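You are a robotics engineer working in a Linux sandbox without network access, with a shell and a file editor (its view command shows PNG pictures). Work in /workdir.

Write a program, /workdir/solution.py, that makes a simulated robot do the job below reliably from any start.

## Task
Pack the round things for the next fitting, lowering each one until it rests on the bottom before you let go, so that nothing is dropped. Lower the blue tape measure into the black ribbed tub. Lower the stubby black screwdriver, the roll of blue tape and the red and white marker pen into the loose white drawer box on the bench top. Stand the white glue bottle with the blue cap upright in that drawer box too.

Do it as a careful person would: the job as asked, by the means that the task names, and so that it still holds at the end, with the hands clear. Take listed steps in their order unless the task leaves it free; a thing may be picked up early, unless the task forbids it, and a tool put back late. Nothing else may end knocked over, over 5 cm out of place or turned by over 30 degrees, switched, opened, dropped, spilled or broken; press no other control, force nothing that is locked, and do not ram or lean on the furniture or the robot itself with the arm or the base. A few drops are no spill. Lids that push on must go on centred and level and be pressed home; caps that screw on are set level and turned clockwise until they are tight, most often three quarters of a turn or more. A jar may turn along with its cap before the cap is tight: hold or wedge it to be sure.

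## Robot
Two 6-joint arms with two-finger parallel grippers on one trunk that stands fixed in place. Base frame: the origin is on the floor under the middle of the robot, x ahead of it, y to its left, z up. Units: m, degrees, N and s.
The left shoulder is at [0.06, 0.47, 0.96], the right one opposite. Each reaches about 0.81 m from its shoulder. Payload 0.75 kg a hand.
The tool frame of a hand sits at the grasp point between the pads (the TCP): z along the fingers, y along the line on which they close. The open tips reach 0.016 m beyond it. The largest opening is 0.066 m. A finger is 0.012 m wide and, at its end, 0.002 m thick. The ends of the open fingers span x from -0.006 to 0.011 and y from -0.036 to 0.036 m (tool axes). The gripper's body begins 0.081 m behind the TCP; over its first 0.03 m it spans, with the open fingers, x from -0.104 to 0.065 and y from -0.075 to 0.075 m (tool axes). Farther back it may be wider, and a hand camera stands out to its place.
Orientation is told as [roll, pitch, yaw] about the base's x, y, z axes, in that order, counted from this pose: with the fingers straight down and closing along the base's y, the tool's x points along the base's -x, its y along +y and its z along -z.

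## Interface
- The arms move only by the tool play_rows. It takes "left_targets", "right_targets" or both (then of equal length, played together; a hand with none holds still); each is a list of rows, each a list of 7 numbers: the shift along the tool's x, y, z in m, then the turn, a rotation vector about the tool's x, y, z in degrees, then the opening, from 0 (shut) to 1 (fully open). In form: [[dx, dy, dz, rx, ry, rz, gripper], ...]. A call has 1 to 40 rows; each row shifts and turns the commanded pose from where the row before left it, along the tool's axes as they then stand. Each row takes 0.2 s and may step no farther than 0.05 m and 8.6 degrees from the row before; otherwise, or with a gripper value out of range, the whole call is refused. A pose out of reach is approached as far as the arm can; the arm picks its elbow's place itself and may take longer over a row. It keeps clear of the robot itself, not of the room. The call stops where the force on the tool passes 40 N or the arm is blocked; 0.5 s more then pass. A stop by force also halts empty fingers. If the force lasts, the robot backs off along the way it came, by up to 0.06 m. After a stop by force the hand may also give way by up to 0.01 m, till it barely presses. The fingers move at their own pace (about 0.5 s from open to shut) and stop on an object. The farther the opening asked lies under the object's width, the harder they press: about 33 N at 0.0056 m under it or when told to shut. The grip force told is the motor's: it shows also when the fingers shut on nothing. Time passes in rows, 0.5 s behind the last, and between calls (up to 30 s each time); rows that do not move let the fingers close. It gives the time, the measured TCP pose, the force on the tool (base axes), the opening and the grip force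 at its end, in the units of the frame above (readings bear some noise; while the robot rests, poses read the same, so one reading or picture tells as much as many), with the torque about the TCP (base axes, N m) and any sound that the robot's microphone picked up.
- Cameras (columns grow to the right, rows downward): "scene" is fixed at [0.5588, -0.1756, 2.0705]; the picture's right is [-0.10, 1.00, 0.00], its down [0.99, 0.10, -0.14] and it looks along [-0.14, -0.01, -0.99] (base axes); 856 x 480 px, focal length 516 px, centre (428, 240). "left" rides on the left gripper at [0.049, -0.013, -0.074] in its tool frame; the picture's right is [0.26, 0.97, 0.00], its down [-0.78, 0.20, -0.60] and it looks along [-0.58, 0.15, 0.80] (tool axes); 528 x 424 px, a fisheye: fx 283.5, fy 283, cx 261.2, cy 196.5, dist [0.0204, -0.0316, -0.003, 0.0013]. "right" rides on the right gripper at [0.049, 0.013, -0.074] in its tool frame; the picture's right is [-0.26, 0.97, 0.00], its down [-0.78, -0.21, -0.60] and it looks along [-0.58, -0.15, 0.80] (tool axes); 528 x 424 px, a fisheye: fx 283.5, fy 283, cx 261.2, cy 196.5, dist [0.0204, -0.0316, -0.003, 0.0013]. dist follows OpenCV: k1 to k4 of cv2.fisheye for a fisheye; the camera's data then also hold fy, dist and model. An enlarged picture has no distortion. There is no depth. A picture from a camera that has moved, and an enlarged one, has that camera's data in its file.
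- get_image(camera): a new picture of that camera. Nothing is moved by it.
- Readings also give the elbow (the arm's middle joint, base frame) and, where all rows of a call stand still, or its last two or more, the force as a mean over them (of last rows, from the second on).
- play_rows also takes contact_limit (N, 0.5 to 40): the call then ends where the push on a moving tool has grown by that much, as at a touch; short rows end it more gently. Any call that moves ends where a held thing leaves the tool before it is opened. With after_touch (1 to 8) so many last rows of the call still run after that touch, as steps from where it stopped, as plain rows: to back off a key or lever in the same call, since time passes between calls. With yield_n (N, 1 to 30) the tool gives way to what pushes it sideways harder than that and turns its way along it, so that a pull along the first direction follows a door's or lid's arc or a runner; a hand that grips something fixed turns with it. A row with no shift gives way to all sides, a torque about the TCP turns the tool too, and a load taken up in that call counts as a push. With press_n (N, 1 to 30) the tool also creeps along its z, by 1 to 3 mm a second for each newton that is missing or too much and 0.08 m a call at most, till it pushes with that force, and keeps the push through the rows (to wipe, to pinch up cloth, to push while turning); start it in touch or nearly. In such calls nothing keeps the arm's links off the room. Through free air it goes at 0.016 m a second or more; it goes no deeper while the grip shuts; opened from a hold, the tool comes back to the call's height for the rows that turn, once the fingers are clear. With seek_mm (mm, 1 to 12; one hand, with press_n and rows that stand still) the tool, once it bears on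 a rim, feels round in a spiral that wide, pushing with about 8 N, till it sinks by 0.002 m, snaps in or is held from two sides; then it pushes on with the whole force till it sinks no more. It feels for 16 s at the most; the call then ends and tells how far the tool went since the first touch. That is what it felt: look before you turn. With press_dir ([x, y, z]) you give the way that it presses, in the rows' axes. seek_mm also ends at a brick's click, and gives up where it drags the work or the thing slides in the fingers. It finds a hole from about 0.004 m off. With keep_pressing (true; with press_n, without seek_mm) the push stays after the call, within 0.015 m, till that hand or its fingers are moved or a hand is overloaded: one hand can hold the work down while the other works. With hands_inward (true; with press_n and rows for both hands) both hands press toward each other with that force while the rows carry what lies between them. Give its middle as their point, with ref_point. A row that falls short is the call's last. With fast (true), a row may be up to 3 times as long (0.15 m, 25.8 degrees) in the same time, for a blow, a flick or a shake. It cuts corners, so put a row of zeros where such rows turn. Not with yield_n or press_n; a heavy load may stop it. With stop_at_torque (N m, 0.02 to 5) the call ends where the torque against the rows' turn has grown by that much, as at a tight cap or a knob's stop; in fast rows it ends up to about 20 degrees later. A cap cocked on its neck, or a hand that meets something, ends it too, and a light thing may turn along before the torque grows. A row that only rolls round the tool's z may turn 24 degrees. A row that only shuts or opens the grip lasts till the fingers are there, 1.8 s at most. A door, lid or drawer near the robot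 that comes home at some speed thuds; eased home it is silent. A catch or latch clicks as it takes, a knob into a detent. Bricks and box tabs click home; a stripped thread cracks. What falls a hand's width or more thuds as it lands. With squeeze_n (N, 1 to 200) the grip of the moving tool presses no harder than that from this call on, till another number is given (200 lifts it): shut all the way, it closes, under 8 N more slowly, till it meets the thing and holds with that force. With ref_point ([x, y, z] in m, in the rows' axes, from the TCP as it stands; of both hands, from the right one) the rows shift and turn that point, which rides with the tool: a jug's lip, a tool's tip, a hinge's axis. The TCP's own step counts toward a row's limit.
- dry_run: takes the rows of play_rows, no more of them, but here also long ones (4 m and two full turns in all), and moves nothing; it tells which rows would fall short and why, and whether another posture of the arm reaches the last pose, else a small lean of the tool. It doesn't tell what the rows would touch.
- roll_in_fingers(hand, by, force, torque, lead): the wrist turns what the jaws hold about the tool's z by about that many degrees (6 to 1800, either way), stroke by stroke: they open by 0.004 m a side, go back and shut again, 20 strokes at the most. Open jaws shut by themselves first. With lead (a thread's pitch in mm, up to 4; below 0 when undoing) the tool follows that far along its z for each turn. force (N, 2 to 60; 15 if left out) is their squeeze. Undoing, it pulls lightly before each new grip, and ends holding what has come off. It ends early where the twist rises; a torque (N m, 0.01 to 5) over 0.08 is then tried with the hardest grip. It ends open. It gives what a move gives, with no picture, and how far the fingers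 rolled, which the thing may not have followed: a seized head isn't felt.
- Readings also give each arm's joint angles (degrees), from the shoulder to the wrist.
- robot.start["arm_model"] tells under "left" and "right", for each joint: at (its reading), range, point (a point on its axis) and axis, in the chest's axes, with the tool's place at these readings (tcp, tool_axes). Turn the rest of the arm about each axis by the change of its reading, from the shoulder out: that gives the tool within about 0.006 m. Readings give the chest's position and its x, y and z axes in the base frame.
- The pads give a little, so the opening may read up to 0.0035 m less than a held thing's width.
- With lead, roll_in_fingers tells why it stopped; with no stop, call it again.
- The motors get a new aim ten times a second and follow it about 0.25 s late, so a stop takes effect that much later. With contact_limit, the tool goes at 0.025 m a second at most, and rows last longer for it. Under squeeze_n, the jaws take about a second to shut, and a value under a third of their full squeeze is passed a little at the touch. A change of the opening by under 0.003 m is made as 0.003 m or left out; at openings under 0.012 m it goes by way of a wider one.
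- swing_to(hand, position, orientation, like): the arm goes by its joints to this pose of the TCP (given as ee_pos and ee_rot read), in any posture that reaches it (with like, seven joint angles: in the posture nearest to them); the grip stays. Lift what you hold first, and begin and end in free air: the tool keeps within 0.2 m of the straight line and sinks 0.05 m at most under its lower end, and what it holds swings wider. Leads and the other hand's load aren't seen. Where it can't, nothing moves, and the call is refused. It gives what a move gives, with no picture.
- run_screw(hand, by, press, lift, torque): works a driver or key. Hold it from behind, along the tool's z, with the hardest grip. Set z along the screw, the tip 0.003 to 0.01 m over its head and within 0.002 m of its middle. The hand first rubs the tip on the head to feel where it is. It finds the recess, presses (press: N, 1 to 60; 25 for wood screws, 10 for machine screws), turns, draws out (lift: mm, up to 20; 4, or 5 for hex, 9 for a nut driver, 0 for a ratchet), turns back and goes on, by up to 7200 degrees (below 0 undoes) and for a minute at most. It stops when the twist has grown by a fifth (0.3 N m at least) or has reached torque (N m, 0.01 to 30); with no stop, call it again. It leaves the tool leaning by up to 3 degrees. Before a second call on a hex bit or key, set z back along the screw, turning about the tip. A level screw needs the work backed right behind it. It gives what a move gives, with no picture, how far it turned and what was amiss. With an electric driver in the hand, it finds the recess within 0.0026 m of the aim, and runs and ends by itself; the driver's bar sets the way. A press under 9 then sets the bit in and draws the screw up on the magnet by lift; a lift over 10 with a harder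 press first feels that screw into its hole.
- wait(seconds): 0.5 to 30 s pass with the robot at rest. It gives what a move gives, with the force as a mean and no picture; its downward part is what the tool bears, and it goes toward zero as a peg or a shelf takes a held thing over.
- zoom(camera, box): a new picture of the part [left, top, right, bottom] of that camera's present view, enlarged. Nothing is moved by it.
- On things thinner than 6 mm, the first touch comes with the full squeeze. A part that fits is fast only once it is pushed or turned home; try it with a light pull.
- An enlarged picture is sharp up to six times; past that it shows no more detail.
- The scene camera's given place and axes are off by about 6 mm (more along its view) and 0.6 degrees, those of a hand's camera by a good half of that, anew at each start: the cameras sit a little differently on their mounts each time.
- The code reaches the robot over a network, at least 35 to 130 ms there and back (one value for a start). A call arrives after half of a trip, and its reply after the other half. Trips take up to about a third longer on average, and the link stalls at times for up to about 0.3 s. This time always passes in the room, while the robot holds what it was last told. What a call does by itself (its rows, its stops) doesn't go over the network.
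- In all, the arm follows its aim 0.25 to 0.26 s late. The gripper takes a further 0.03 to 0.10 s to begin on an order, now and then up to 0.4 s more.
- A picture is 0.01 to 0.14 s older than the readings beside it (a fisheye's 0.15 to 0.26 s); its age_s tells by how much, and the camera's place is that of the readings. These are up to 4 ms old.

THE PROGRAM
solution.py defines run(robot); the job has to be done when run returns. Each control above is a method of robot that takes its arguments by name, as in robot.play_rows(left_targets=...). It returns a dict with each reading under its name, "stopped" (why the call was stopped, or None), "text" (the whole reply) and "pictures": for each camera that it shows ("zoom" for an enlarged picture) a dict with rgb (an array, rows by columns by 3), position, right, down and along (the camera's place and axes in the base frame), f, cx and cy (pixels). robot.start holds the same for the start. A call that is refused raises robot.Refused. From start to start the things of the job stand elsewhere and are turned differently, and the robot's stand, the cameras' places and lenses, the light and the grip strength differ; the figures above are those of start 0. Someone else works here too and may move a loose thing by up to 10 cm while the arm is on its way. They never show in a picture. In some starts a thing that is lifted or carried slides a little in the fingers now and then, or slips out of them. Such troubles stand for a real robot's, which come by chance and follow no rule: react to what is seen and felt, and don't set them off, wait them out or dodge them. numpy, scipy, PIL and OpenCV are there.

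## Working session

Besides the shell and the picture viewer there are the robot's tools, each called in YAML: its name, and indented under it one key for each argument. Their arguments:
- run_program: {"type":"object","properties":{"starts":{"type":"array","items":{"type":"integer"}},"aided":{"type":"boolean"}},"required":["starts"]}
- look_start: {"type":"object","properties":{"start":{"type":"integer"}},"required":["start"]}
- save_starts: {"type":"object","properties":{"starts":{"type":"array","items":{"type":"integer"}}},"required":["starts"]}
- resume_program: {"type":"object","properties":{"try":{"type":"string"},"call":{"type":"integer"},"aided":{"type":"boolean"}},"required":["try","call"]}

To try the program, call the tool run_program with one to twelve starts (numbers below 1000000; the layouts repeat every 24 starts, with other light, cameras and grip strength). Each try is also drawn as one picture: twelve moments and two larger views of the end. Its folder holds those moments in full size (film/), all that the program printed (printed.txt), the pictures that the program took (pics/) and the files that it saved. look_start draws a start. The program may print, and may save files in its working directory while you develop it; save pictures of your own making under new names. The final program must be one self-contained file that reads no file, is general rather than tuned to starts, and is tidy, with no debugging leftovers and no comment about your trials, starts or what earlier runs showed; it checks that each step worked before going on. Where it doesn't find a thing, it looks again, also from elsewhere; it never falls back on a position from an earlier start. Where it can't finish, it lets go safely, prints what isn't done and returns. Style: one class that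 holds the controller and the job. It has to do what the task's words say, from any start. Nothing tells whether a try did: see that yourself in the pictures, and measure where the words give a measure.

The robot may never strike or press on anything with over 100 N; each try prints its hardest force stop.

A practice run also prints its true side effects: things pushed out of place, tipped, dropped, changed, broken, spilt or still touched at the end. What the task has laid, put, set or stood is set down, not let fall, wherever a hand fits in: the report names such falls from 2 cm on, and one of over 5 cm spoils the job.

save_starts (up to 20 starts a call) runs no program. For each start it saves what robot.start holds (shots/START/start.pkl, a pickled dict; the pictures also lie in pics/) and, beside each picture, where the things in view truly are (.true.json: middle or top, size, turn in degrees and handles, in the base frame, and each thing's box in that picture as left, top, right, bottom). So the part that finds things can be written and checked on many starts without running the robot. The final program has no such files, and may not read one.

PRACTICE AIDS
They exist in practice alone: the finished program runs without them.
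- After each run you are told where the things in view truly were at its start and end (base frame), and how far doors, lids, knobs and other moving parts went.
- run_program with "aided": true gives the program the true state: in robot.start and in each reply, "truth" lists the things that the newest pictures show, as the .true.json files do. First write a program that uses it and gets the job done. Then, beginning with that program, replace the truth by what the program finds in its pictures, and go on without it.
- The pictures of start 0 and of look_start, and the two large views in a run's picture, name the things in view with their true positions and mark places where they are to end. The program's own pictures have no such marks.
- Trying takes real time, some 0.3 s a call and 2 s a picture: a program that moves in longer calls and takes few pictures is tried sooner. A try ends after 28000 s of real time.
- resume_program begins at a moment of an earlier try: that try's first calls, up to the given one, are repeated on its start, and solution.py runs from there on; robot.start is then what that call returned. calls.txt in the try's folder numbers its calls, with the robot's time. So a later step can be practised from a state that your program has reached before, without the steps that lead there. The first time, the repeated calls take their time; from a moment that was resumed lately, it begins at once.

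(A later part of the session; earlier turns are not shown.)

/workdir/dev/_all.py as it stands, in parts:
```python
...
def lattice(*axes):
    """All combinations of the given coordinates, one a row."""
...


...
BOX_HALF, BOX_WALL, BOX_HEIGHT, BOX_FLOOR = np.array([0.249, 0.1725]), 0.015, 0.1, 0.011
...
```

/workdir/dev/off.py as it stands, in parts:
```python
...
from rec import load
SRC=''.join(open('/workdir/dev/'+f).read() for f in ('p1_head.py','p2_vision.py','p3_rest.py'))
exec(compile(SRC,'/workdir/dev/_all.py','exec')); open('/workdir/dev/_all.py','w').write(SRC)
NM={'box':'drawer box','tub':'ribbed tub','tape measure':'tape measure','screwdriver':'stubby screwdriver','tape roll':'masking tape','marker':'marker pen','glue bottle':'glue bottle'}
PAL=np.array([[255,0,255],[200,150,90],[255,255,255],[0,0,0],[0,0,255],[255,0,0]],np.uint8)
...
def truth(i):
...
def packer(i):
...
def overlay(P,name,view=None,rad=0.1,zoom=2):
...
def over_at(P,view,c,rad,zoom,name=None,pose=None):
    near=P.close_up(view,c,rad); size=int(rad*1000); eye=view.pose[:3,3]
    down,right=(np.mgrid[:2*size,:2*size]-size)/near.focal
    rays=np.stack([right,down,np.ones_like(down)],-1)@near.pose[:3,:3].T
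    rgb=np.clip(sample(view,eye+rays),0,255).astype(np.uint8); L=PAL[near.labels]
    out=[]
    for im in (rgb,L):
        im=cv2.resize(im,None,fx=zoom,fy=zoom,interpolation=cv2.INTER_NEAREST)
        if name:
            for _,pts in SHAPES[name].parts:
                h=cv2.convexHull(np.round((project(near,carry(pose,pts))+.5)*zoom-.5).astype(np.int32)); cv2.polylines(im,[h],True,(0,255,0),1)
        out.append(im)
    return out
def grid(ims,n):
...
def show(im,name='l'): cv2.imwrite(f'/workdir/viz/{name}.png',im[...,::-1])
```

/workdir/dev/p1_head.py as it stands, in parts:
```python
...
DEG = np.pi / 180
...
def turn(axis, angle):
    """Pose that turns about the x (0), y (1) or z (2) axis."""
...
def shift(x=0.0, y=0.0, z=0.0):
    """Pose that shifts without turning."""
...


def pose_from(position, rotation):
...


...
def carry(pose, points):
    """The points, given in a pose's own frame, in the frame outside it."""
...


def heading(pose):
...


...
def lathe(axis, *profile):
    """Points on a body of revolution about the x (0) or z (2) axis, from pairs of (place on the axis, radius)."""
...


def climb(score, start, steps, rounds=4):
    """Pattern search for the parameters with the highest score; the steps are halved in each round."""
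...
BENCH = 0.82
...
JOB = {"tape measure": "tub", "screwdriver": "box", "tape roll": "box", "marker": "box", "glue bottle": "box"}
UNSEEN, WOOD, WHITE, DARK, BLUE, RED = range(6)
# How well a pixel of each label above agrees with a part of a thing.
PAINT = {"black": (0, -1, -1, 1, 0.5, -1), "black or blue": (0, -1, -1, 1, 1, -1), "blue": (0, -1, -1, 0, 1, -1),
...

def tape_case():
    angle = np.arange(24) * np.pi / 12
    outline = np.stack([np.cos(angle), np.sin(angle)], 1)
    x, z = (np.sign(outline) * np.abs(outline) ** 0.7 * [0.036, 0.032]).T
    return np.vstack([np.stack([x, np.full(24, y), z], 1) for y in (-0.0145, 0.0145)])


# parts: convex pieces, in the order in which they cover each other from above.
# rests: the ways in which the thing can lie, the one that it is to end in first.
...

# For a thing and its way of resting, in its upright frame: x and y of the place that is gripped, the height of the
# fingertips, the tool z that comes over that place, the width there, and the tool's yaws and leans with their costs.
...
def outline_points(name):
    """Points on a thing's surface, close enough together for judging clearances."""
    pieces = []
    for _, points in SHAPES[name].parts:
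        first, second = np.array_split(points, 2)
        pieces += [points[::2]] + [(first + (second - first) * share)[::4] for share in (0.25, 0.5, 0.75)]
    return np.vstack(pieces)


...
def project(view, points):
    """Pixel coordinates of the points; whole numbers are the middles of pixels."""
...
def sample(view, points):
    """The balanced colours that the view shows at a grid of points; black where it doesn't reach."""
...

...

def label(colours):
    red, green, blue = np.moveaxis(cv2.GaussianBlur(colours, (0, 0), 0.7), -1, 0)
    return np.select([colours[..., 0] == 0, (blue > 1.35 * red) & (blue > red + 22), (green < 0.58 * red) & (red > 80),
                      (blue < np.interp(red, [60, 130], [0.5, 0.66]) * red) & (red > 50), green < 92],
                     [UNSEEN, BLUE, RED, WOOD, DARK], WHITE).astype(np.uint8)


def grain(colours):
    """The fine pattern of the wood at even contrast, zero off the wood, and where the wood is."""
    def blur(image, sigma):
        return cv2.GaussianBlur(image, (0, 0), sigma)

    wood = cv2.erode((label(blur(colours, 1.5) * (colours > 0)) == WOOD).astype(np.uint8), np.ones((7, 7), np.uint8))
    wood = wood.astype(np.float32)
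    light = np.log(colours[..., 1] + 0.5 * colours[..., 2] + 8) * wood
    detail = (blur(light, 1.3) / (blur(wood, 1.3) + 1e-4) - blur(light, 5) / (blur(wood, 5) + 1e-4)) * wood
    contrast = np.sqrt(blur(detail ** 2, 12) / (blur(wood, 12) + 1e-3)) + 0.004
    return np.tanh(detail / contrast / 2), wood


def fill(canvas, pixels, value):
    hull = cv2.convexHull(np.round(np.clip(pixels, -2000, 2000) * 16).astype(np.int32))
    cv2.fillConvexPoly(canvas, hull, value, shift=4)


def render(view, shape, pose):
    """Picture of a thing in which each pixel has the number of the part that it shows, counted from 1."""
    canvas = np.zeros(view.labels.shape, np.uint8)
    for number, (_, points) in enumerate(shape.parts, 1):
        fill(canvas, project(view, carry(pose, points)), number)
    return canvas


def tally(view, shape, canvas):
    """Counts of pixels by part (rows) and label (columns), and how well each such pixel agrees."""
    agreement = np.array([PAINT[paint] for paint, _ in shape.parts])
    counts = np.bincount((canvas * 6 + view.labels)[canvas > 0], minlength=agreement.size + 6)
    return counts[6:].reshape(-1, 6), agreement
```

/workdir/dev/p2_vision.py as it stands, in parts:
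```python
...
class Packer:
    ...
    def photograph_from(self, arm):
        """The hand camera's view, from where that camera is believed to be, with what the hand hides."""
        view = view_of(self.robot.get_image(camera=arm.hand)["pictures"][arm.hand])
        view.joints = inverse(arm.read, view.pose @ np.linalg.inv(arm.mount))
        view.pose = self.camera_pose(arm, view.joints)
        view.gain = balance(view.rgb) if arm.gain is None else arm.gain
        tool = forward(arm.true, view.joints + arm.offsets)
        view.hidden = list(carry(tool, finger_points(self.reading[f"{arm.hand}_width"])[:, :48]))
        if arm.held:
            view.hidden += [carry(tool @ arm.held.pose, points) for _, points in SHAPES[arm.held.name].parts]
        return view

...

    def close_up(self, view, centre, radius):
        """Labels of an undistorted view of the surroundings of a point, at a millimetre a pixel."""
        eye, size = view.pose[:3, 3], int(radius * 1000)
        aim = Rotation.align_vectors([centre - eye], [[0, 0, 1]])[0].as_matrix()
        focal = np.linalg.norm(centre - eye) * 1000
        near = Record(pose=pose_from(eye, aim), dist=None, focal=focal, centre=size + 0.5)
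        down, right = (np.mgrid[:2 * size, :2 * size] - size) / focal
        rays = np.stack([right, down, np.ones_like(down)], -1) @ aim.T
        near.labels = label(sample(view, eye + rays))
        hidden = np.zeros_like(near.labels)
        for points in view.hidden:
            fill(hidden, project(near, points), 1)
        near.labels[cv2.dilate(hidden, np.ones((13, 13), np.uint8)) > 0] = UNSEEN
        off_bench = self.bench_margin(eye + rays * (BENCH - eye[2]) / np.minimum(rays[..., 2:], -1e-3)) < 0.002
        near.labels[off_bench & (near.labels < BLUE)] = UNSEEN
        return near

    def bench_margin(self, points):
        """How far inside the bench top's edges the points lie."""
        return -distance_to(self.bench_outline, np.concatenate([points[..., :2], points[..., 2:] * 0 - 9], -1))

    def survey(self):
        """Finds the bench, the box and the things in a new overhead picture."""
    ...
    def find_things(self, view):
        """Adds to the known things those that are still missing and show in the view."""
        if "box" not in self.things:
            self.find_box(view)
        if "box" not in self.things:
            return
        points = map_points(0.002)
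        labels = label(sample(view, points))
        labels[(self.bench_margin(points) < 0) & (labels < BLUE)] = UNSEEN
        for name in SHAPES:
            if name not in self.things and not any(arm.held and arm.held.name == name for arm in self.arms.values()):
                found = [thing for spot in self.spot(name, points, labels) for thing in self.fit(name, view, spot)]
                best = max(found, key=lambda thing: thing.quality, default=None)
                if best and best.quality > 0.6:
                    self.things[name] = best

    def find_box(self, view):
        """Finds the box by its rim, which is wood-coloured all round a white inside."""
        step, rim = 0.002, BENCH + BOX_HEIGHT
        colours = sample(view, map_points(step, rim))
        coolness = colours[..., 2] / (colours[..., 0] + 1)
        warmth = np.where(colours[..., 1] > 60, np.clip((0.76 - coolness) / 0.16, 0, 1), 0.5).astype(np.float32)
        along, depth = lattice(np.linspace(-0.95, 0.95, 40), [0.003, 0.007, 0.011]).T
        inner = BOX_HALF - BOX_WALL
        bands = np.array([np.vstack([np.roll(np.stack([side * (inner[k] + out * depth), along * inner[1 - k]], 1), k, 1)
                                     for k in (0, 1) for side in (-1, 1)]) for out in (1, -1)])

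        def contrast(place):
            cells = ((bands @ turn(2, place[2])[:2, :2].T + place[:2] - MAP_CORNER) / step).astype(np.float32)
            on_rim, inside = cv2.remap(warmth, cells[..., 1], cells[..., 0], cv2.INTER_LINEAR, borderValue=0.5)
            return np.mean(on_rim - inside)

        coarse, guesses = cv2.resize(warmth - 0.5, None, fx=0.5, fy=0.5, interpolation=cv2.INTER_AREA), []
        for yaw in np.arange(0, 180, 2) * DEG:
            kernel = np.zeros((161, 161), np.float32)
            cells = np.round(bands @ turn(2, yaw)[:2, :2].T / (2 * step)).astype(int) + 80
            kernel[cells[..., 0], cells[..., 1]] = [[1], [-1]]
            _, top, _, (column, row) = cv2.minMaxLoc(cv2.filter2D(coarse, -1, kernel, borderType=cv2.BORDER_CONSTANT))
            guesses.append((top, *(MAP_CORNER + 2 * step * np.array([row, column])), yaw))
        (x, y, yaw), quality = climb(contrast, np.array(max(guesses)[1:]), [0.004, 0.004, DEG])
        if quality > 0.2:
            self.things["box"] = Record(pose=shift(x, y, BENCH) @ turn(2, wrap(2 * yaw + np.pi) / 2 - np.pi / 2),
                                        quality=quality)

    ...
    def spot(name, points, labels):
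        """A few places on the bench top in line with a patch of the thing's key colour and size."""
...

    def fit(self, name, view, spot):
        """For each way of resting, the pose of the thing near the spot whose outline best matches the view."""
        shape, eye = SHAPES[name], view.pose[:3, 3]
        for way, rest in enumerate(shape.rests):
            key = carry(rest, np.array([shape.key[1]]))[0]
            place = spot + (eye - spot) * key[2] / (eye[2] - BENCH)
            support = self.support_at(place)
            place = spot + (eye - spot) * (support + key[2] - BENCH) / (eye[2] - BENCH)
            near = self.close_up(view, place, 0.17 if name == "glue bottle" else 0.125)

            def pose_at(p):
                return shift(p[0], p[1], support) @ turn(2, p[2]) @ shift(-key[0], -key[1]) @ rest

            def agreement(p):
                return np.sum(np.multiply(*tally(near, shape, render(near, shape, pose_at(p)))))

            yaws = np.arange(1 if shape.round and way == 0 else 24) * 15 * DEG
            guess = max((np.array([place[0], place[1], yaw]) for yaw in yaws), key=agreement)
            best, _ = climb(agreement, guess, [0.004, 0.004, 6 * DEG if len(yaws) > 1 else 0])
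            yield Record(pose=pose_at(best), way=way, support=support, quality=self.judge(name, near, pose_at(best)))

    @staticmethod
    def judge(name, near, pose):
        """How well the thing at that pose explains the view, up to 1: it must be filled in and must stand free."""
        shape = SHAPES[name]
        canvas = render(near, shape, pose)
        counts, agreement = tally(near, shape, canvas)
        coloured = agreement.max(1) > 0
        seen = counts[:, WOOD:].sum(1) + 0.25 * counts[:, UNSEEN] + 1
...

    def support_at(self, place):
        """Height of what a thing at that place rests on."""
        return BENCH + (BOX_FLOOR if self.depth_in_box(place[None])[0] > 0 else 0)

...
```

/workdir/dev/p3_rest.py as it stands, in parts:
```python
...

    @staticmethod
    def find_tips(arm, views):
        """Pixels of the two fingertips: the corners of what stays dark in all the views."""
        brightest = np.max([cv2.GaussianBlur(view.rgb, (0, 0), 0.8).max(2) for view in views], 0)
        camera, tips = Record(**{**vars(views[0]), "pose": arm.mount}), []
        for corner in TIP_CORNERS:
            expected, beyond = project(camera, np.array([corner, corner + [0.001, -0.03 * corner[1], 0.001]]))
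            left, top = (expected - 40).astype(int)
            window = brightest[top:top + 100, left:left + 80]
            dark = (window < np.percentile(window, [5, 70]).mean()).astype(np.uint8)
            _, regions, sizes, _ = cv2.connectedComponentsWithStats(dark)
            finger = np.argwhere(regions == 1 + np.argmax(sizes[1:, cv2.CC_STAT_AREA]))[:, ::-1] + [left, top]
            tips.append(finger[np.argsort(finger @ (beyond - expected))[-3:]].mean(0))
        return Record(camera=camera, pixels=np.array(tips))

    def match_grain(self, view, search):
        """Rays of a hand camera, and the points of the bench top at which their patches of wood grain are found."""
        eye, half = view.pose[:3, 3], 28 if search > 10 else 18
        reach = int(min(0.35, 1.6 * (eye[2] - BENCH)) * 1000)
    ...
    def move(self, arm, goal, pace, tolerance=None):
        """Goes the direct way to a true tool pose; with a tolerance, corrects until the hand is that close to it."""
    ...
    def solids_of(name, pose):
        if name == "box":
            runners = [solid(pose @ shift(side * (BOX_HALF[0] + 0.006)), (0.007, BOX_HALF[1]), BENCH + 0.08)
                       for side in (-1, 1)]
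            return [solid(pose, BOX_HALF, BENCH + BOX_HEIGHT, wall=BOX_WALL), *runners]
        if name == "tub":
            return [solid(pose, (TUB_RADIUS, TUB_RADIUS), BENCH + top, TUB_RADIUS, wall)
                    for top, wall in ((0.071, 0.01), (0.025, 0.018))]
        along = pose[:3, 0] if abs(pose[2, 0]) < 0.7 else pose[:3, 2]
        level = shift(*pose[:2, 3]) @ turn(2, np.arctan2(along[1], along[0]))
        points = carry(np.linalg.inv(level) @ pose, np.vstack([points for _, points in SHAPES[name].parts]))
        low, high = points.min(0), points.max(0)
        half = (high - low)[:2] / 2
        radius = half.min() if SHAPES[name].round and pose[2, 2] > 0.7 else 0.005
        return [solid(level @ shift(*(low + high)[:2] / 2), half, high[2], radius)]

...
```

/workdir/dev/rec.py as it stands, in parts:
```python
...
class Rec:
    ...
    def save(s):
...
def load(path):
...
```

View /workdir/viz/l.png

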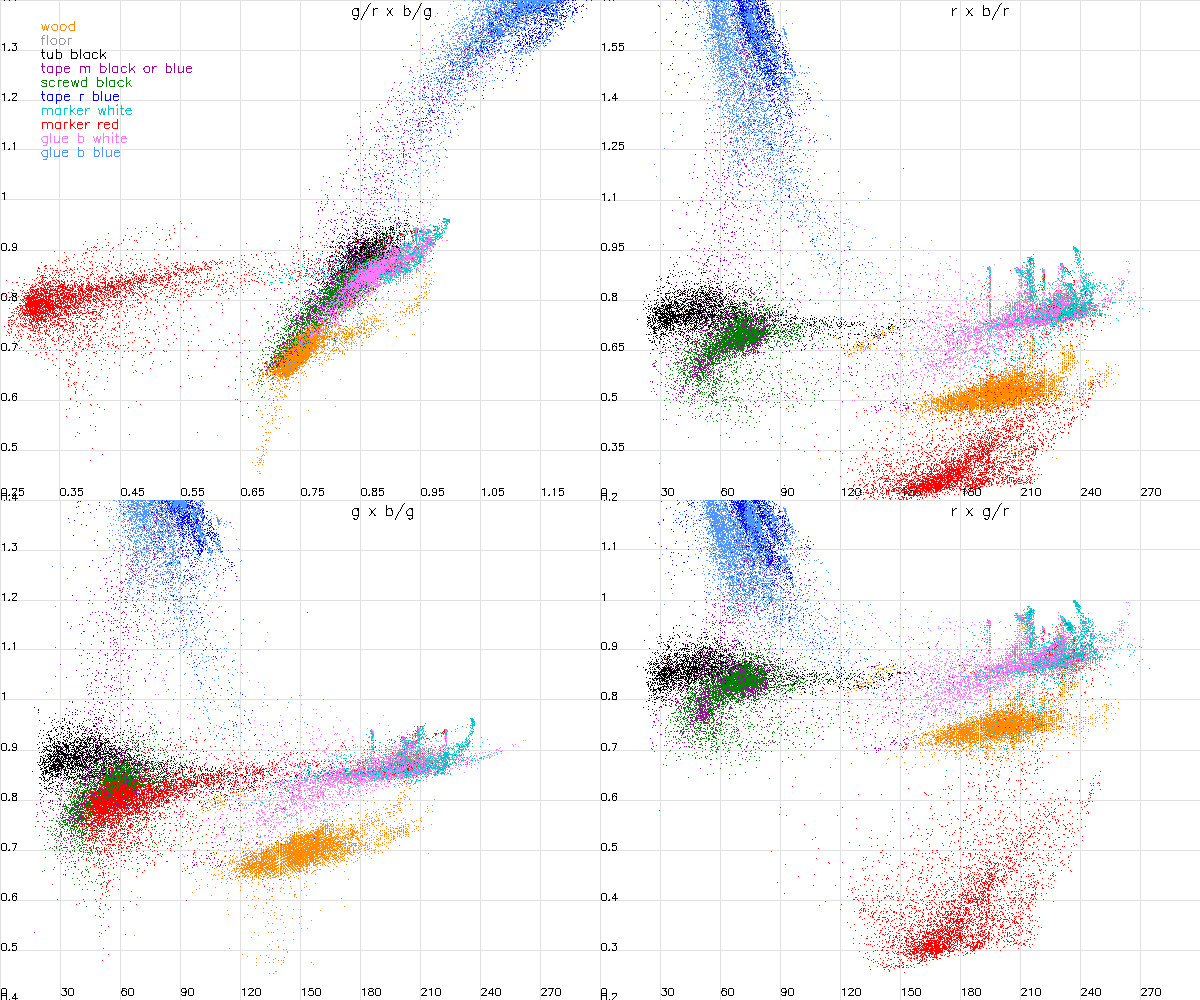

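```bash
cd /workdir/dev; python3 - <<'EOF'
s=open('p1_head.py').read()
a=s.index('# How well a pixel of each label'); b=s.index('def tape_case')
s=s[:a]+'''# For each paint: how well a pixel of each label above agrees with it, and the mix of the logarithms of red, green
# and blue that steps up at its edge.
PAINT = {"black": ((0, -1, -0.5, 1, 0, -1), (-1.3, 0, 0)), "black or blue": ((0, -1, -0.5, 1, 1, -1), (-1.5, 0, 0.3)),
         "blue": ((0, -1, -1, 0, 1, -1), (-1.5, 0, 0.75)), "red": ((0, -0.5, -0.5, -0.5, -1, 1), (1.5, -1.7, 0)),
         "white": ((0, -0.5, 1, 0, 0, 0), (-1.5, 0, 3)), "steel": ((0, 0, 1, 1, 1, -1), (-3, 0, 1)),
         "hole": ((0, 1, 1, 0, -1, 0), (1.5, 0, -0.75))}


'''+s[b:]
a=s.index('# parts: convex pieces'); b=s.index('# For a thing and its way of resting')
s=s[:a]+'''# parts: convex pieces with their paint and their weight in a match, in the order in which they cover each other.
# rests: the ways in which the thing can lie, first the one that it is to end in.
# key: the labels, the place and the inner, outer and surrounding radius of the patch by which it is first spotted.
# squeeze: how hard the fingers close on it, in newtons.
SHAPES = {
    "tub": Record(
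        parts=[("black", 1, lathe(2, (0, 0.052), (0.071, 0.066)))],
        rests=[shift()], round=True, key=((DARK, BLUE), (0, 0, 0.06), 0.025, 0.06, 0.08)),
    "tape measure": Record(
        parts=[("black or blue", 1, tape_case())],
        rests=[shift(z=0.032), shift(z=0.016) @ turn(0, 90 * DEG)], round=False,
        key=((DARK, BLUE), (0, 0, 0.015), 0, 0.02, 0.05), squeeze=30),
    "screwdriver": Record(
        parts=[("steel", 0.3, lathe(0, (0, 0.003), (0.0475, 0.003))),
               ("black", 0.7, lathe(0, (-0.0475, 0.011), (-0.042, 0.016), (-0.028, 0.0175), (0.003, 0.012)))],
        rests=[shift(z=0.0165)], round=False, key=((DARK,), (-0.023, 0, 0), 0, 0.016, 0.032), squeeze=30),
    "tape roll": Record(
        parts=[("blue", 0.7, lathe(2, (0, 0.055), (0.024, 0.055))), ("hole", 0.3, lathe(2, (0.024, 0.041)))],
        rests=[shift()], round=True, key=((BLUE,), (0, 0, 0.02), 0.043, 0.054, 0.065), squeeze=25),
    "marker": Record(
        parts=[("white", 0.35, lathe(0, (-0.058, 0.008), (0.018, 0.008))),
               ("red", 0.45, lathe(0, (0.021, 0.0092), (0.0675, 0.0085))),
               ("red", 0.2, lathe(0, (-0.0675, 0.007), (-0.059, 0.007)))],
        rests=[shift(z=0.009)], round=False, key=((RED,), (0.044, 0, 0), 0, 0.009, 0.026), squeeze=30),
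    "glue bottle": Record(
        parts=[("white", 0.3, lathe(2, (0, 0.026), (0.005, 0.028), (0.11, 0.028), (0.127, 0.015))),
               ("blue", 0.4, lathe(2, (0.127, 0.014), (0.142, 0.014))),
               ("blue", 0.3, lathe(2, (0.142, 0.0095), (0.17, 0.0085)))],
        rests=[shift(), shift(x=-0.085, z=0.028) @ turn(1, 90 * DEG)], round=True,
        key=((BLUE,), (0, 0, 0.142), 0, 0.011, 0.035), squeeze=20),
}

'''+s[b:]
s=s.replace("for _, points in SHAPES[name].parts:","for *_, points in SHAPES[name].parts:")
a=s.index('def label('); b=s.index('def grain(')
s=s[:a]+'''def label(colours):
    red, green, blue = np.moveaxis(cv2.GaussianBlur(colours, (0, 0), 0.7), -1, 0)
    wood = blue < np.interp(green, [40, 70, 100, 200], [0, 0.68, 0.75, 0.82]) * green
    return np.select([colours[..., 0] == 0, blue > 1.05 * red + 6, (green < 0.6 * red) & (red > 90), wood, red < 115],
                     [UNSEEN, BLUE, RED, WOOD, DARK], WHITE).astype(np.uint8)


'''+s[b:]
a=s.index('def fill(')
s=s[:a]+'''def fill(canvas, pixels, value):
    """Fills the convex hull of the pixels, and gives its corners."""
    hull = cv2.convexHull(np.round(np.clip(pixels, -2000, 2000) * 16).astype(np.int32))
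    cv2.fillConvexPoly(canvas, hull, value, shift=4)
    return hull[:, 0] / 16


def walk_round(corners, count=40):
    """Evenly spaced points on a convex polygon, and the outward normals there."""
    loop = np.vstack([corners, corners[:1]])
    distance = np.concatenate([[0], np.cumsum(np.hypot(*np.diff(loop, axis=0).T))])
    points = np.stack([np.interp(np.arange(-1, count + 1) / count * distance[-1], distance, coordinate, period=None)
                       for coordinate in loop.T], 1)
    points = points[1:-1]
    across = (np.roll(points, -1, 0) - np.roll(points, 1, 0))[:, ::-1] * [1, -1]
    return points, across / (np.hypot(*across.T)[:, None] + 1e-9)


def appraise(near, name, pose):
    """How well a thing at that pose explains a close-up by the colours and edges of its parts, up to 1 if all is seen.

    Also gives the share of it that is seen, the share that shows bare wood instead, and the share that is blue.
    """
    parts, canvas = SHAPES[name].parts, np.zeros_like(near.labels)
    outlines = [fill(canvas, project(near, carry(pose, points)), 6 * number)
                for number, (*_, points) in enumerate(parts, 1)]
    counts = cv2.calcHist([canvas + near.labels], [0], None, [24], [0, 24]).reshape(4, 6)[1:]
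    match = Record(score=0, seen=0, bare=0, blue=counts[:, BLUE].sum() / (counts[:, WOOD:].sum() + 1))
    for number, ((paint, weight, _), outline, count) in enumerate(zip(parts, outlines, counts), 1):
        agreement, mix = PAINT[paint]
        points, normals = walk_round(outline)
        probes = (points + np.array([-2.5, -1, 1, 2.5])[:, None, None] * normals).astype(np.float32)
        column, row = np.clip(np.round(probes[0]), 0, len(canvas) - 1).astype(int).T
        exposed = (canvas[row, column] <= 6 * number) & (canvas[row, column] > 0)
        shades = cv2.remap(near.shades, probes, None, cv2.INTER_LINEAR, borderValue=(np.nan,) * 3) @ mix
        edges = np.nan_to_num(np.tanh(shades[0] + shades[1] - shades[2] - shades[3]))
        share = count / (count.sum() + 1e-9)
        match.score += weight * (0.4 * share @ agreement + 0.6 * edges[exposed].sum() / max(exposed.sum(), 10))
        match.seen += weight * share[WOOD:].sum()
        match.bare += weight * share[WOOD] * (agreement[WOOD] < 0)
    return match
'''
s=s.replace('''np.arange(-1, count + 1) / count * distance[-1], distance, coordinate, period=None)
                       for coordinate in loop.T], 1)
    points = points[1:-1]
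''','''np.arange(count) / count * distance[-1], distance, values) for values in loop.T], 1)
''')
open('p1_head.py','w').write(s)

s=open('p2_vision.py').read()
s=s.replace("for _, points in SHAPES[arm.held.name].parts]","for *_, points in SHAPES[arm.held.name].parts]")
a=s.index('    def close_up('); b=s.index('    def bench_margin')
s=s[:a]+'''    @staticmethod
    def close_up(view, centre, radius):
        """An undistorted view of the surroundings of a point at a millimetre a pixel, as labels and log colours."""
        eye, size = view.pose[:3, 3], int(radius * 1000)
        aim = Rotation.align_vectors([centre - eye], [[0, 0, 1]])[0].as_matrix()
        focal = np.linalg.norm(centre - eye) * 1000
        near = Record(pose=pose_from(eye, aim), dist=None, focal=focal, centre=size + 0.5)
        down, right = (np.mgrid[:2 * size, :2 * size] - size) / focal
        colours = sample(view, eye + np.stack([right, down, np.ones_like(down)], -1) @ aim.T)
        hidden = np.zeros(down.shape, np.uint8)
        for points in view.hidden:
            fill(hidden, project(near, points), 1)
        near.labels = label(colours) * (1 - cv2.dilate(hidden, np.ones((9, 9), np.uint8)))
        near.shades = np.log(cv2.GaussianBlur(colours, (0, 0), 0.6) + 10)
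        near.shades[near.labels == UNSEEN] = np.nan
        return near

'''+s[b:]
a=s.index('        for name in SHAPES:\n            if name not in self.things'); b=s.index('    def find_box')
s=s[:a]+'''        missing = [name for name in SHAPES if name not in self.things
                   and not any(arm.held and arm.held.name == name for arm in self.arms.values())]
        found = [thing for name in missing for spot in self.spot(name, points, labels)
                 for thing in self.fit(name, view, spot)]
        self.candidates = found
        for thing in sorted(found, key=lambda thing: -thing.quality):
            if thing.quality > 0.5 and thing.name not in self.things and not self.is_taken(thing):
                self.things[thing.name] = thing

    def is_taken(self, thing):
        """Whether another known thing already accounts for what is seen at this one's place."""
        key = carry(thing.pose, np.array([SHAPES[thing.name].key[1]]))[0, :2]
        return any(np.linalg.norm(carry(other.pose, np.array([SHAPES[name].key[1]]))[0, :2] - key) < 0.02
                   for name, other in self.things.items() if name in JOB and thing.name in JOB)

'''+s[b:]
a=s.index('    def fit('); b=s.index('    def support_at')
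s=s[:a]+'''    def fit(self, name, view, spot):
        """For each way of resting, the pose of the thing near the spot that best matches the view."""
        shape, eye = SHAPES[name], view.pose[:3, 3]
        for way, rest in enumerate(shape.rests):
            key = carry(rest, np.array([shape.key[1]]))[0]
            support = self.support_at(spot + (eye - spot) * key[2] / (eye[2] - BENCH))
            place = spot + (eye - spot) * (support + key[2] - BENCH) / (eye[2] - BENCH)
            near = self.close_up(view, place, np.linalg.norm(outline_points(name) - shape.key[1], axis=1).max() + 0.03)
            yaws = np.arange(1 if shape.round and way == 0 else 48) * 7.5 * DEG
            poses = shift(*place[:2], support) @ turn(2, yaws) @ shift(*-key[:2]) @ rest
            guess = max(poses, key=lambda pose: appraise(near, name, pose).score)
            yield self.refit(near, Record(name=name, pose=guess, way=way, support=support))

    @staticmethod
    def refit(near, thing):
        """The thing, slid and turned on its support to where it best matches a close-up, with the match's quality."""
        name, middle = thing.name, thing.pose[:3, 3]

        def pose_at(move):
            return shift(*middle) @ shift(move[0], move[1]) @ turn(2, move[2]) @ shift(*-middle) @ thing.pose

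        steps = [0.004, 0.004, 0 if SHAPES[name].round and thing.way == 0 else 5 * DEG]
        pose = pose_at(climb(lambda move: appraise(near, name, pose_at(move)).score, np.zeros(3), steps)[0])
        match = appraise(near, name, pose)
        mistaken = {"tape measure": match.blue < 0.02, "screwdriver": match.blue > 0.1}.get(name, False)
        return Record(**{**vars(thing), "pose": pose, "match": match, "quality": match.score / max(match.seen, 0.6) - 0.3 * mistaken})

'''+s[b:]
open('p2_vision.py','w').write(s)
s=open('p3_rest.py').read()
s=s.replace("for _, points in SHAPES[name].parts]","for *_, points in SHAPES[name].parts]")
open('p3_rest.py','w').write(s)
s=open('off.py').read().replace("for _,pts in SHAPES","for *_,pts in SHAPES"); open('off.py','w').write(s)
EOF
cat > tv.py <<'EOF'
from off import *
for i in (list(map(int,sys.argv[1:])) or range(24)):
    P,log=packer(i); T=truth(i); t=time.time(); P.survey(); t=time.time()-t
    s=f'{i:2d} {t:.0f}s'
    A=np.array([P.things[n].pose[:2,3] for n in NM if n in P.things]); B=np.array([T[NM[n]]['centre'][:2] for n in NM if n in P.things])
    M,_=cv2.estimateAffinePartial2D(A,B,method=cv2.LMEDS)
    for n in NM:
        if n not in P.things: s+=f'| {n[:6]} ---- '; continue
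        th=P.things[n]; e=(M@[*th.pose[:2,3],1]-T[NM[n]]['centre'][:2])*1e3
        dy=(heading(th.pose)/DEG-T[NM[n]]['yaw']+90)%180-90
        other=max([c.quality for c in P.candidates if c.name==n and (c.way!=th.way or np.linalg.norm((c.pose-th.pose)[:3,3])>0.02)],default=0)
        s+=f"|{e[0]:2.0f},{e[1]:2.0f}"+(f",{dy:2.0f}" if n in('marker','screwdriver','tape measure') else '')+f" q{th.quality*100:.0f}{'L' if getattr(th,'way',0) else ''}/{other*100:2.0f} "
    print(s.replace('-0',' 0'))
EOF
time python3 tv.py
```

```text
 0 2s| 0, 2 q72/ 0 | 0,-1 q87/-4 |60,-247,-5 q79/68 | 0, 0, 0 q78/69 | 1, 0 q91/ 0 |-1, 0, 1 q89/50 | 0,-1 q77/55 
 1 2s| 1, 1 q72/ 0 | 4, 1 q73/46 |174,-335,-2 q71/68 |-2, 0,-5 q89/68 | 0,-1 q91/ 0 |-3,-2, 0 q86/32 | 0, 0 q75/44 
 2 2s| 0, 2 q68/ 0 |-2,-2 q85/-8 | 2, 0, 3 q82/75 |-1, 1, 2 q84/59 | 0,-1 q79/ 0 | 0, 0,-1 q85/ 7 | 1, 0 q72/39 
 3 2s|-1,-3 q57/ 0 | 0,-1 q81/31 | 0,-1,-1 q74/44 | 1, 2,-2 q86/61 |-1, 1 q93/ 0 | 1, 1,-1 q88/35 |-1, 1 q73/61 
 4 2s| 0,-1 q85/ 0 | 2, 0 q73/25 |-1, 1,-1 q88/72 | 1, 0, 0 q82/64 | 0, 0 q92/ 0 |-2, 0, 0 q90/33 | 1, 0 q70/40 
 5 2s| 0, 5 q59/ 0 | 0,-2 q78/ 0 | 0, 0,-2 q72/41 |-1, 0,-1 q81/58 | 1,-2 q88/ 0 |-2,-1,-1 q82/47 | 1,-1 q74/44 
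 6 2s| 0, 3 q66/ 0 | 1,-1 q77/-3 | 1,-2, 2 q80/74 |-3, 1,-3 q85/65 | 1,-1 q88/ 0 |-2,-1,-1 q89/26 | 1, 0 q73/49 
 7 2s| 0, 0 q76/ 0 | 5, 2 q69/-4 | 0,-1, 1 q85/73 |-3, 0,-4 q85/69 |-1, 1 q85/ 0 |-2,-3, 1 q90/50 | 1, 1 q69/28 
 8 2s| 1, 3 q57/ 0 |-1,-2 q77/20 |-1, 1, 0 q77/65 | 0, 0,-3 q80/61 | 0,-1 q84/ 0 | 0,-1,-2 q84/29 | 1, 0 q72/37 
 9 2s| 1, 0 q73/ 0 | 3,-1 q72/-3 | 0, 3,-1 q78/69 |-3,-1,-6 q79/67 |-1, 0 q86/ 0 |-1,-3, 0 q91/28 | 0, 1 q73/38 
10 2s| 0,-4 q83/ 0 | 4, 0 q67/57 |-1, 2, 0 q81/59 |317,-396,-8 q67/63 |-1, 0 q81/ 0 |-1, 0,-1 q91/52 |-1, 2 q67/47 
11 2s| 0, 0 q73/ 0 | 3, 1 q70/16 |148,-360,85 q74/67 |-1, 1,-6 q81/63 |-1,-1 q81/ 0 |-2,-2,-2 q85/33 | 1, 0 q74/42 
12 2s| 0, 2 q80/ 0 | 0, 1 q87/-5 | 1,-1, 3 q76/69 |-1, 0, 0 q80/52 | 0,-1 q91/ 0 |-1,-1, 0 q93/51 | 1, 0 q73/43 
13 2s|-1, 1 q68/ 0 | 0,-1 q77/37 |193,-291,88 q74/74 | 0,-1, 0 q85/66 | 0,-1 q86/ 0 | 1, 1, 0 q92/50 | 1, 0 q70/40 
14 2s|-2,14 q50/ 0 | 4,-1 q69/41 | 1, 1,-2 q74/42 |-3, 0, 1 q83/61 |-1, 0 q91/ 0 | 0, 0, 0 q86/48 | 0, 0 q71/54 
15 2s| 1, 1 q68/ 0 | 2, 0 q72/-1 |-1,-1,-5 q79/77 |290,-200,-43 q70/68 | 0,-1 q85/ 0 | 0, 2,-1 q83/ 9 |-1, 0 q68/36 
16 2s|-1,-1 q78/ 0 | 4, 0 q68/36 |193,-252,-6 q72/65 |-1, 0, 1 q80/66 |-1, 0 q93/ 0 |-1, 0, 0 q92/52 | 0, 1 q74/57 
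17 2s| 0, 0 q78/ 0 | 0, 0 q80/ 7 |-2, 1,-7 q80/75 | 2,-2, 3 q81/69 | 0, 0 q91/ 0 |-1, 2,-2 q88/35 | 0, 0 q73/43 
18 2s|-1,15 q48/ 0 | 1, 0 q68/-13 | 0, 1, 0 q77/36 |-1, 0, 0 q83/62 | 0, 0 q91/ 0 |-1,-1, 0 q87/51 | 0, 0 q70/51 
19 2s| 1,-4 q49/ 0 | 0, 0 q87/ 0 | 2, 3,-1 q85/60 |-1, 0, 0 q81/60 |-1, 0 q90/ 0 |-1,-1, 0 q87/ 5 |-1, 2 q71/66 
20 2s| 1,-1 q68/ 0 | 4, 0 q69/48 |-1, 1, 1 q84/81 |-1, 0,-1 q85/68 |-2, 0 q92/ 0 |-2,-1,-1 q87/48 | 0, 0 q66/52 
21 2s|-1, 1 q84/ 0 | 1,-1 q73/11 |192,-370,-76 q67/60 |-1,-1, 0 q84/59 | 0, 0 q88/ 0 | 0, 1,-1 q89/36 | 0, 0 q73/43 
22 2s| 1,-2 q88/ 0 | 3, 1 q71/42 |25,-142,87 q77/76 | 0, 2,-4 q79/59 |-2, 1 q91/ 0 |-3,-2, 0 q91/32 | 1, 1 q71/38 
23 2s| 0, 1 q65/ 0 | 0, 0 q78/38 | 1, 0, 3 q75/70 |-1, 1,-5 q82/66 | 0, 0 q84/ 0 | 0,-2, 0 q91/50 | 0, 0 q69/35 
real	0m53.675s
user	0m57.096s
sys	0m1.489s
```

```bash
cd /workdir/dev; cat > ov2.py <<'EOF'
from off import *
ims=[]
for name,i in [('tape measure',0),('tape measure',11),('tape measure',13),('tape measure',22),('screwdriver',10),('screwdriver',15)]:
    P,log=packer(i); T=truth(i); P.survey(); ims.append(np.hstack(overlay(P,name,rad=0.07)))
    c=sorted(P.candidates,key=lambda c:(c.name!=name,np.linalg.norm(c.pose[:2,3]-T[NM[name]]['centre'][:2])))[0]
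    P.things[name]=c; ims.append(np.hstack(overlay(P,name,rad=0.07)))
show(grid(ims,2)[::1],'a')
ims=[]
for i in (14,18,19,5):
    P,log=packer(i); T=truth(i); P.survey()
    pts=carry(P.things['box'].pose,lattice(np.arange(-.3,.3,.001),np.arange(-.21,.21,.001),[BOX_HEIGHT])).reshape(600,420,3)
    im=np.clip(sample(P.scene,pts),0,255).astype(np.uint8)
    for w in (0,15): cv2.rectangle(im,(210-172+w,300-249+w),(210+172-w,300+249-w),(0,255,0))
    ims.append(np.ascontiguousarray(im.transpose(1,0,2)))
show(grid(ims,2))
EOF
python3 ov2.py
```

```text
(no output)
```

View /workdir/viz/a.png

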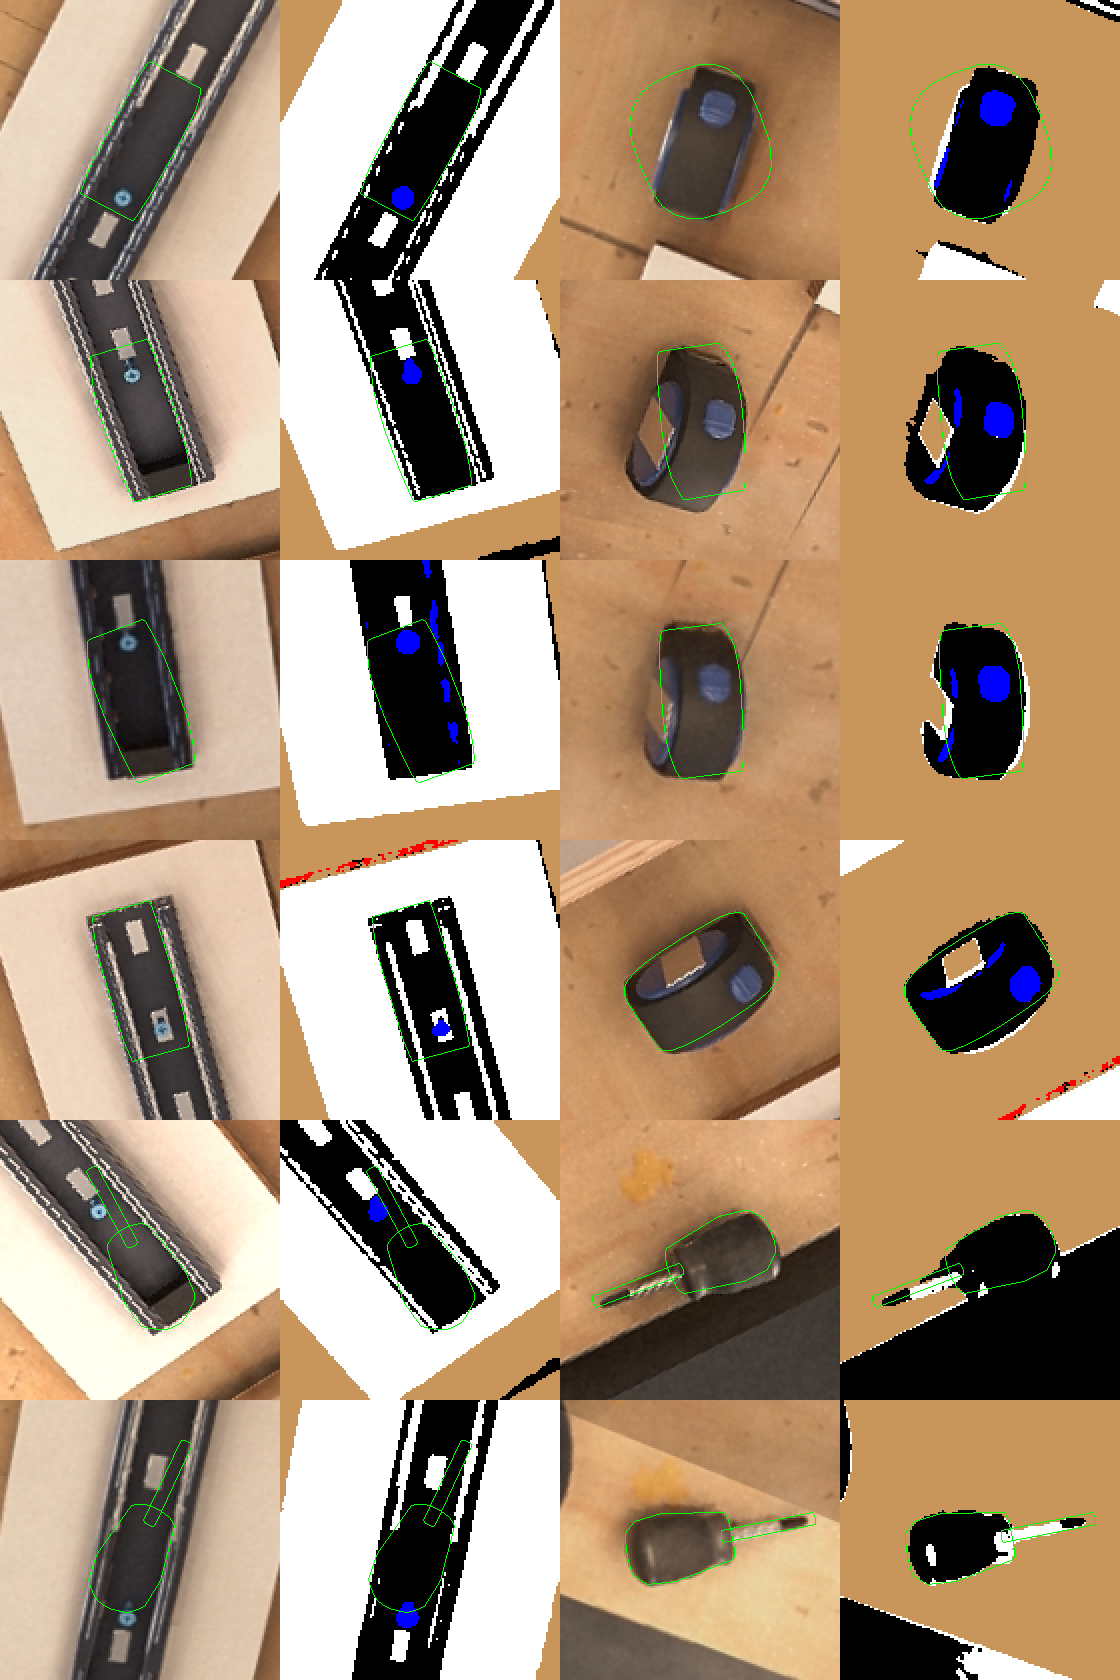

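View /workdir/viz/l.png

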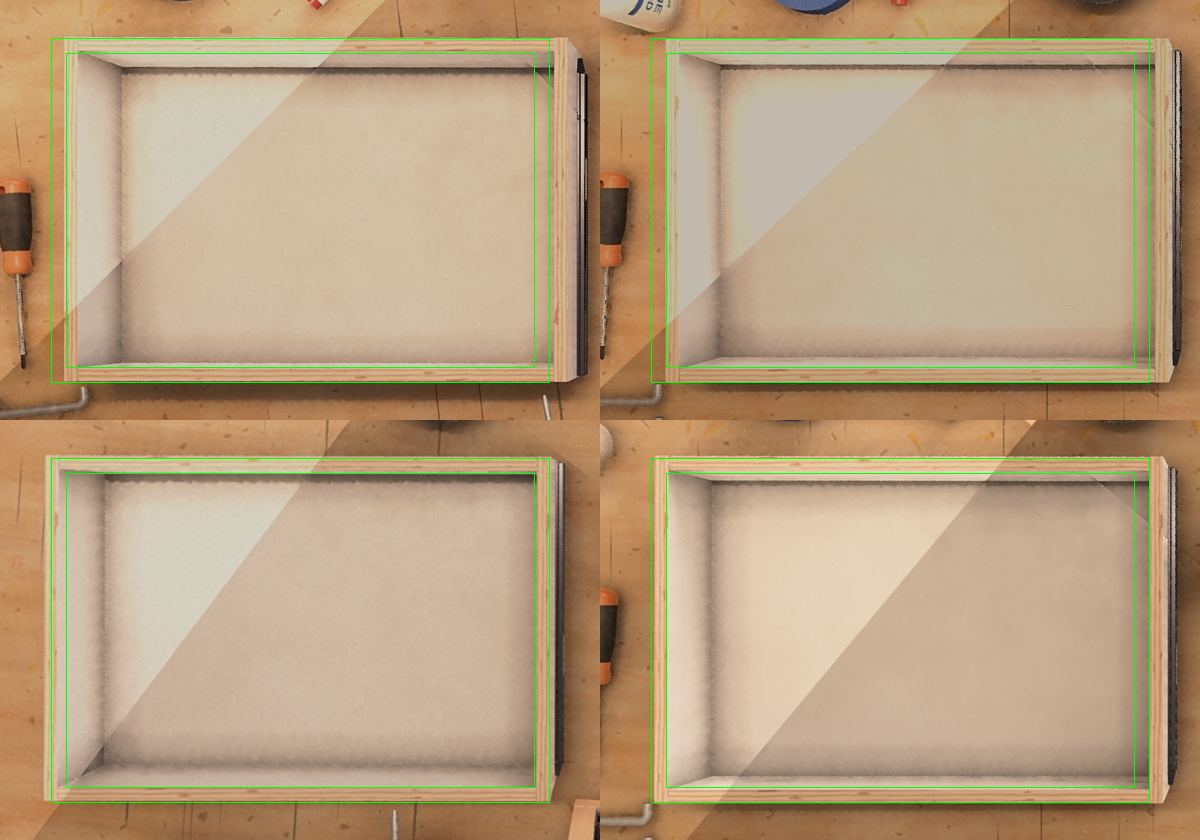

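```bash
cd /workdir/dev; cat > rim.py <<'EOF'
from off import *
rows=[]
for i in range(24):
    P,log=packer(i); T=truth(i); P.survey()
    ns=[n for n in ('tape roll','marker','glue bottle','tub','screwdriver','tape measure') if np.linalg.norm(P.things[n].pose[:2,3]-T[NM[n]]['centre'][:2])<0.04]
    A=np.array([P.things[n].pose[:2,3] for n in ns]); B=np.array([T[NM[n]]['centre'][:2] for n in ns])
    M,_=cv2.estimateAffinePartial2D(B,A,method=cv2.LMEDS)
    pose=shift(*(M@[*T['drawer box']['centre'][:2],1]),BENCH)@turn(2,(T['drawer box']['yaw']%180)*DEG+np.arctan2(M[1,0],M[0,0]))
    out=[]
    for k,side in ((0,-1),(0,1),(1,-1),(1,1)):
        d=np.arange(-30,30)/1000+[.238,.157][k]; a=np.linspace(-.9,.9,60)*[.157,.238][k]
        pts=lattice(side*d,a,[BOX_HEIGHT]); 
        if k: pts=pts[:,[1,0,2]]
        c=sample(P.scene,carry(pose,pts).reshape(60,60,3)).mean(1)
        out.append(c)
    rows.append(np.array(out))
rows=np.array(rows); np.save('rim.npy',rows)
EOF
python3 rim.py; python3 - <<'EOF'
import numpy as np,cv2
r=np.load('/workdir/dev/rim.npy'); pad=lambda a:np.pad(a,((0,0),(0,0),(0,3),(0,0))).reshape(24,-1,3)
g=lambda v:np.repeat(np.clip(v,0,255)[...,None],3,-1)
im=np.vstack([pad(r),pad(g((r[...,2]/r[...,1]-.65)*900)),pad(g((r[...,2]/r[...,0]-.45)*600))])
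im=cv2.resize(im.clip(0,255).astype(np.uint8),None,fx=5,fy=12,interpolation=0)
for k in range(4): cv2.line(im,((63*k+30)*5,0),((63*k+30)*5,2000),(0,255,0))
cv2.imwrite('/workdir/viz/l.png',im[...,::-1])
EOF
```

```text
(no output)
```

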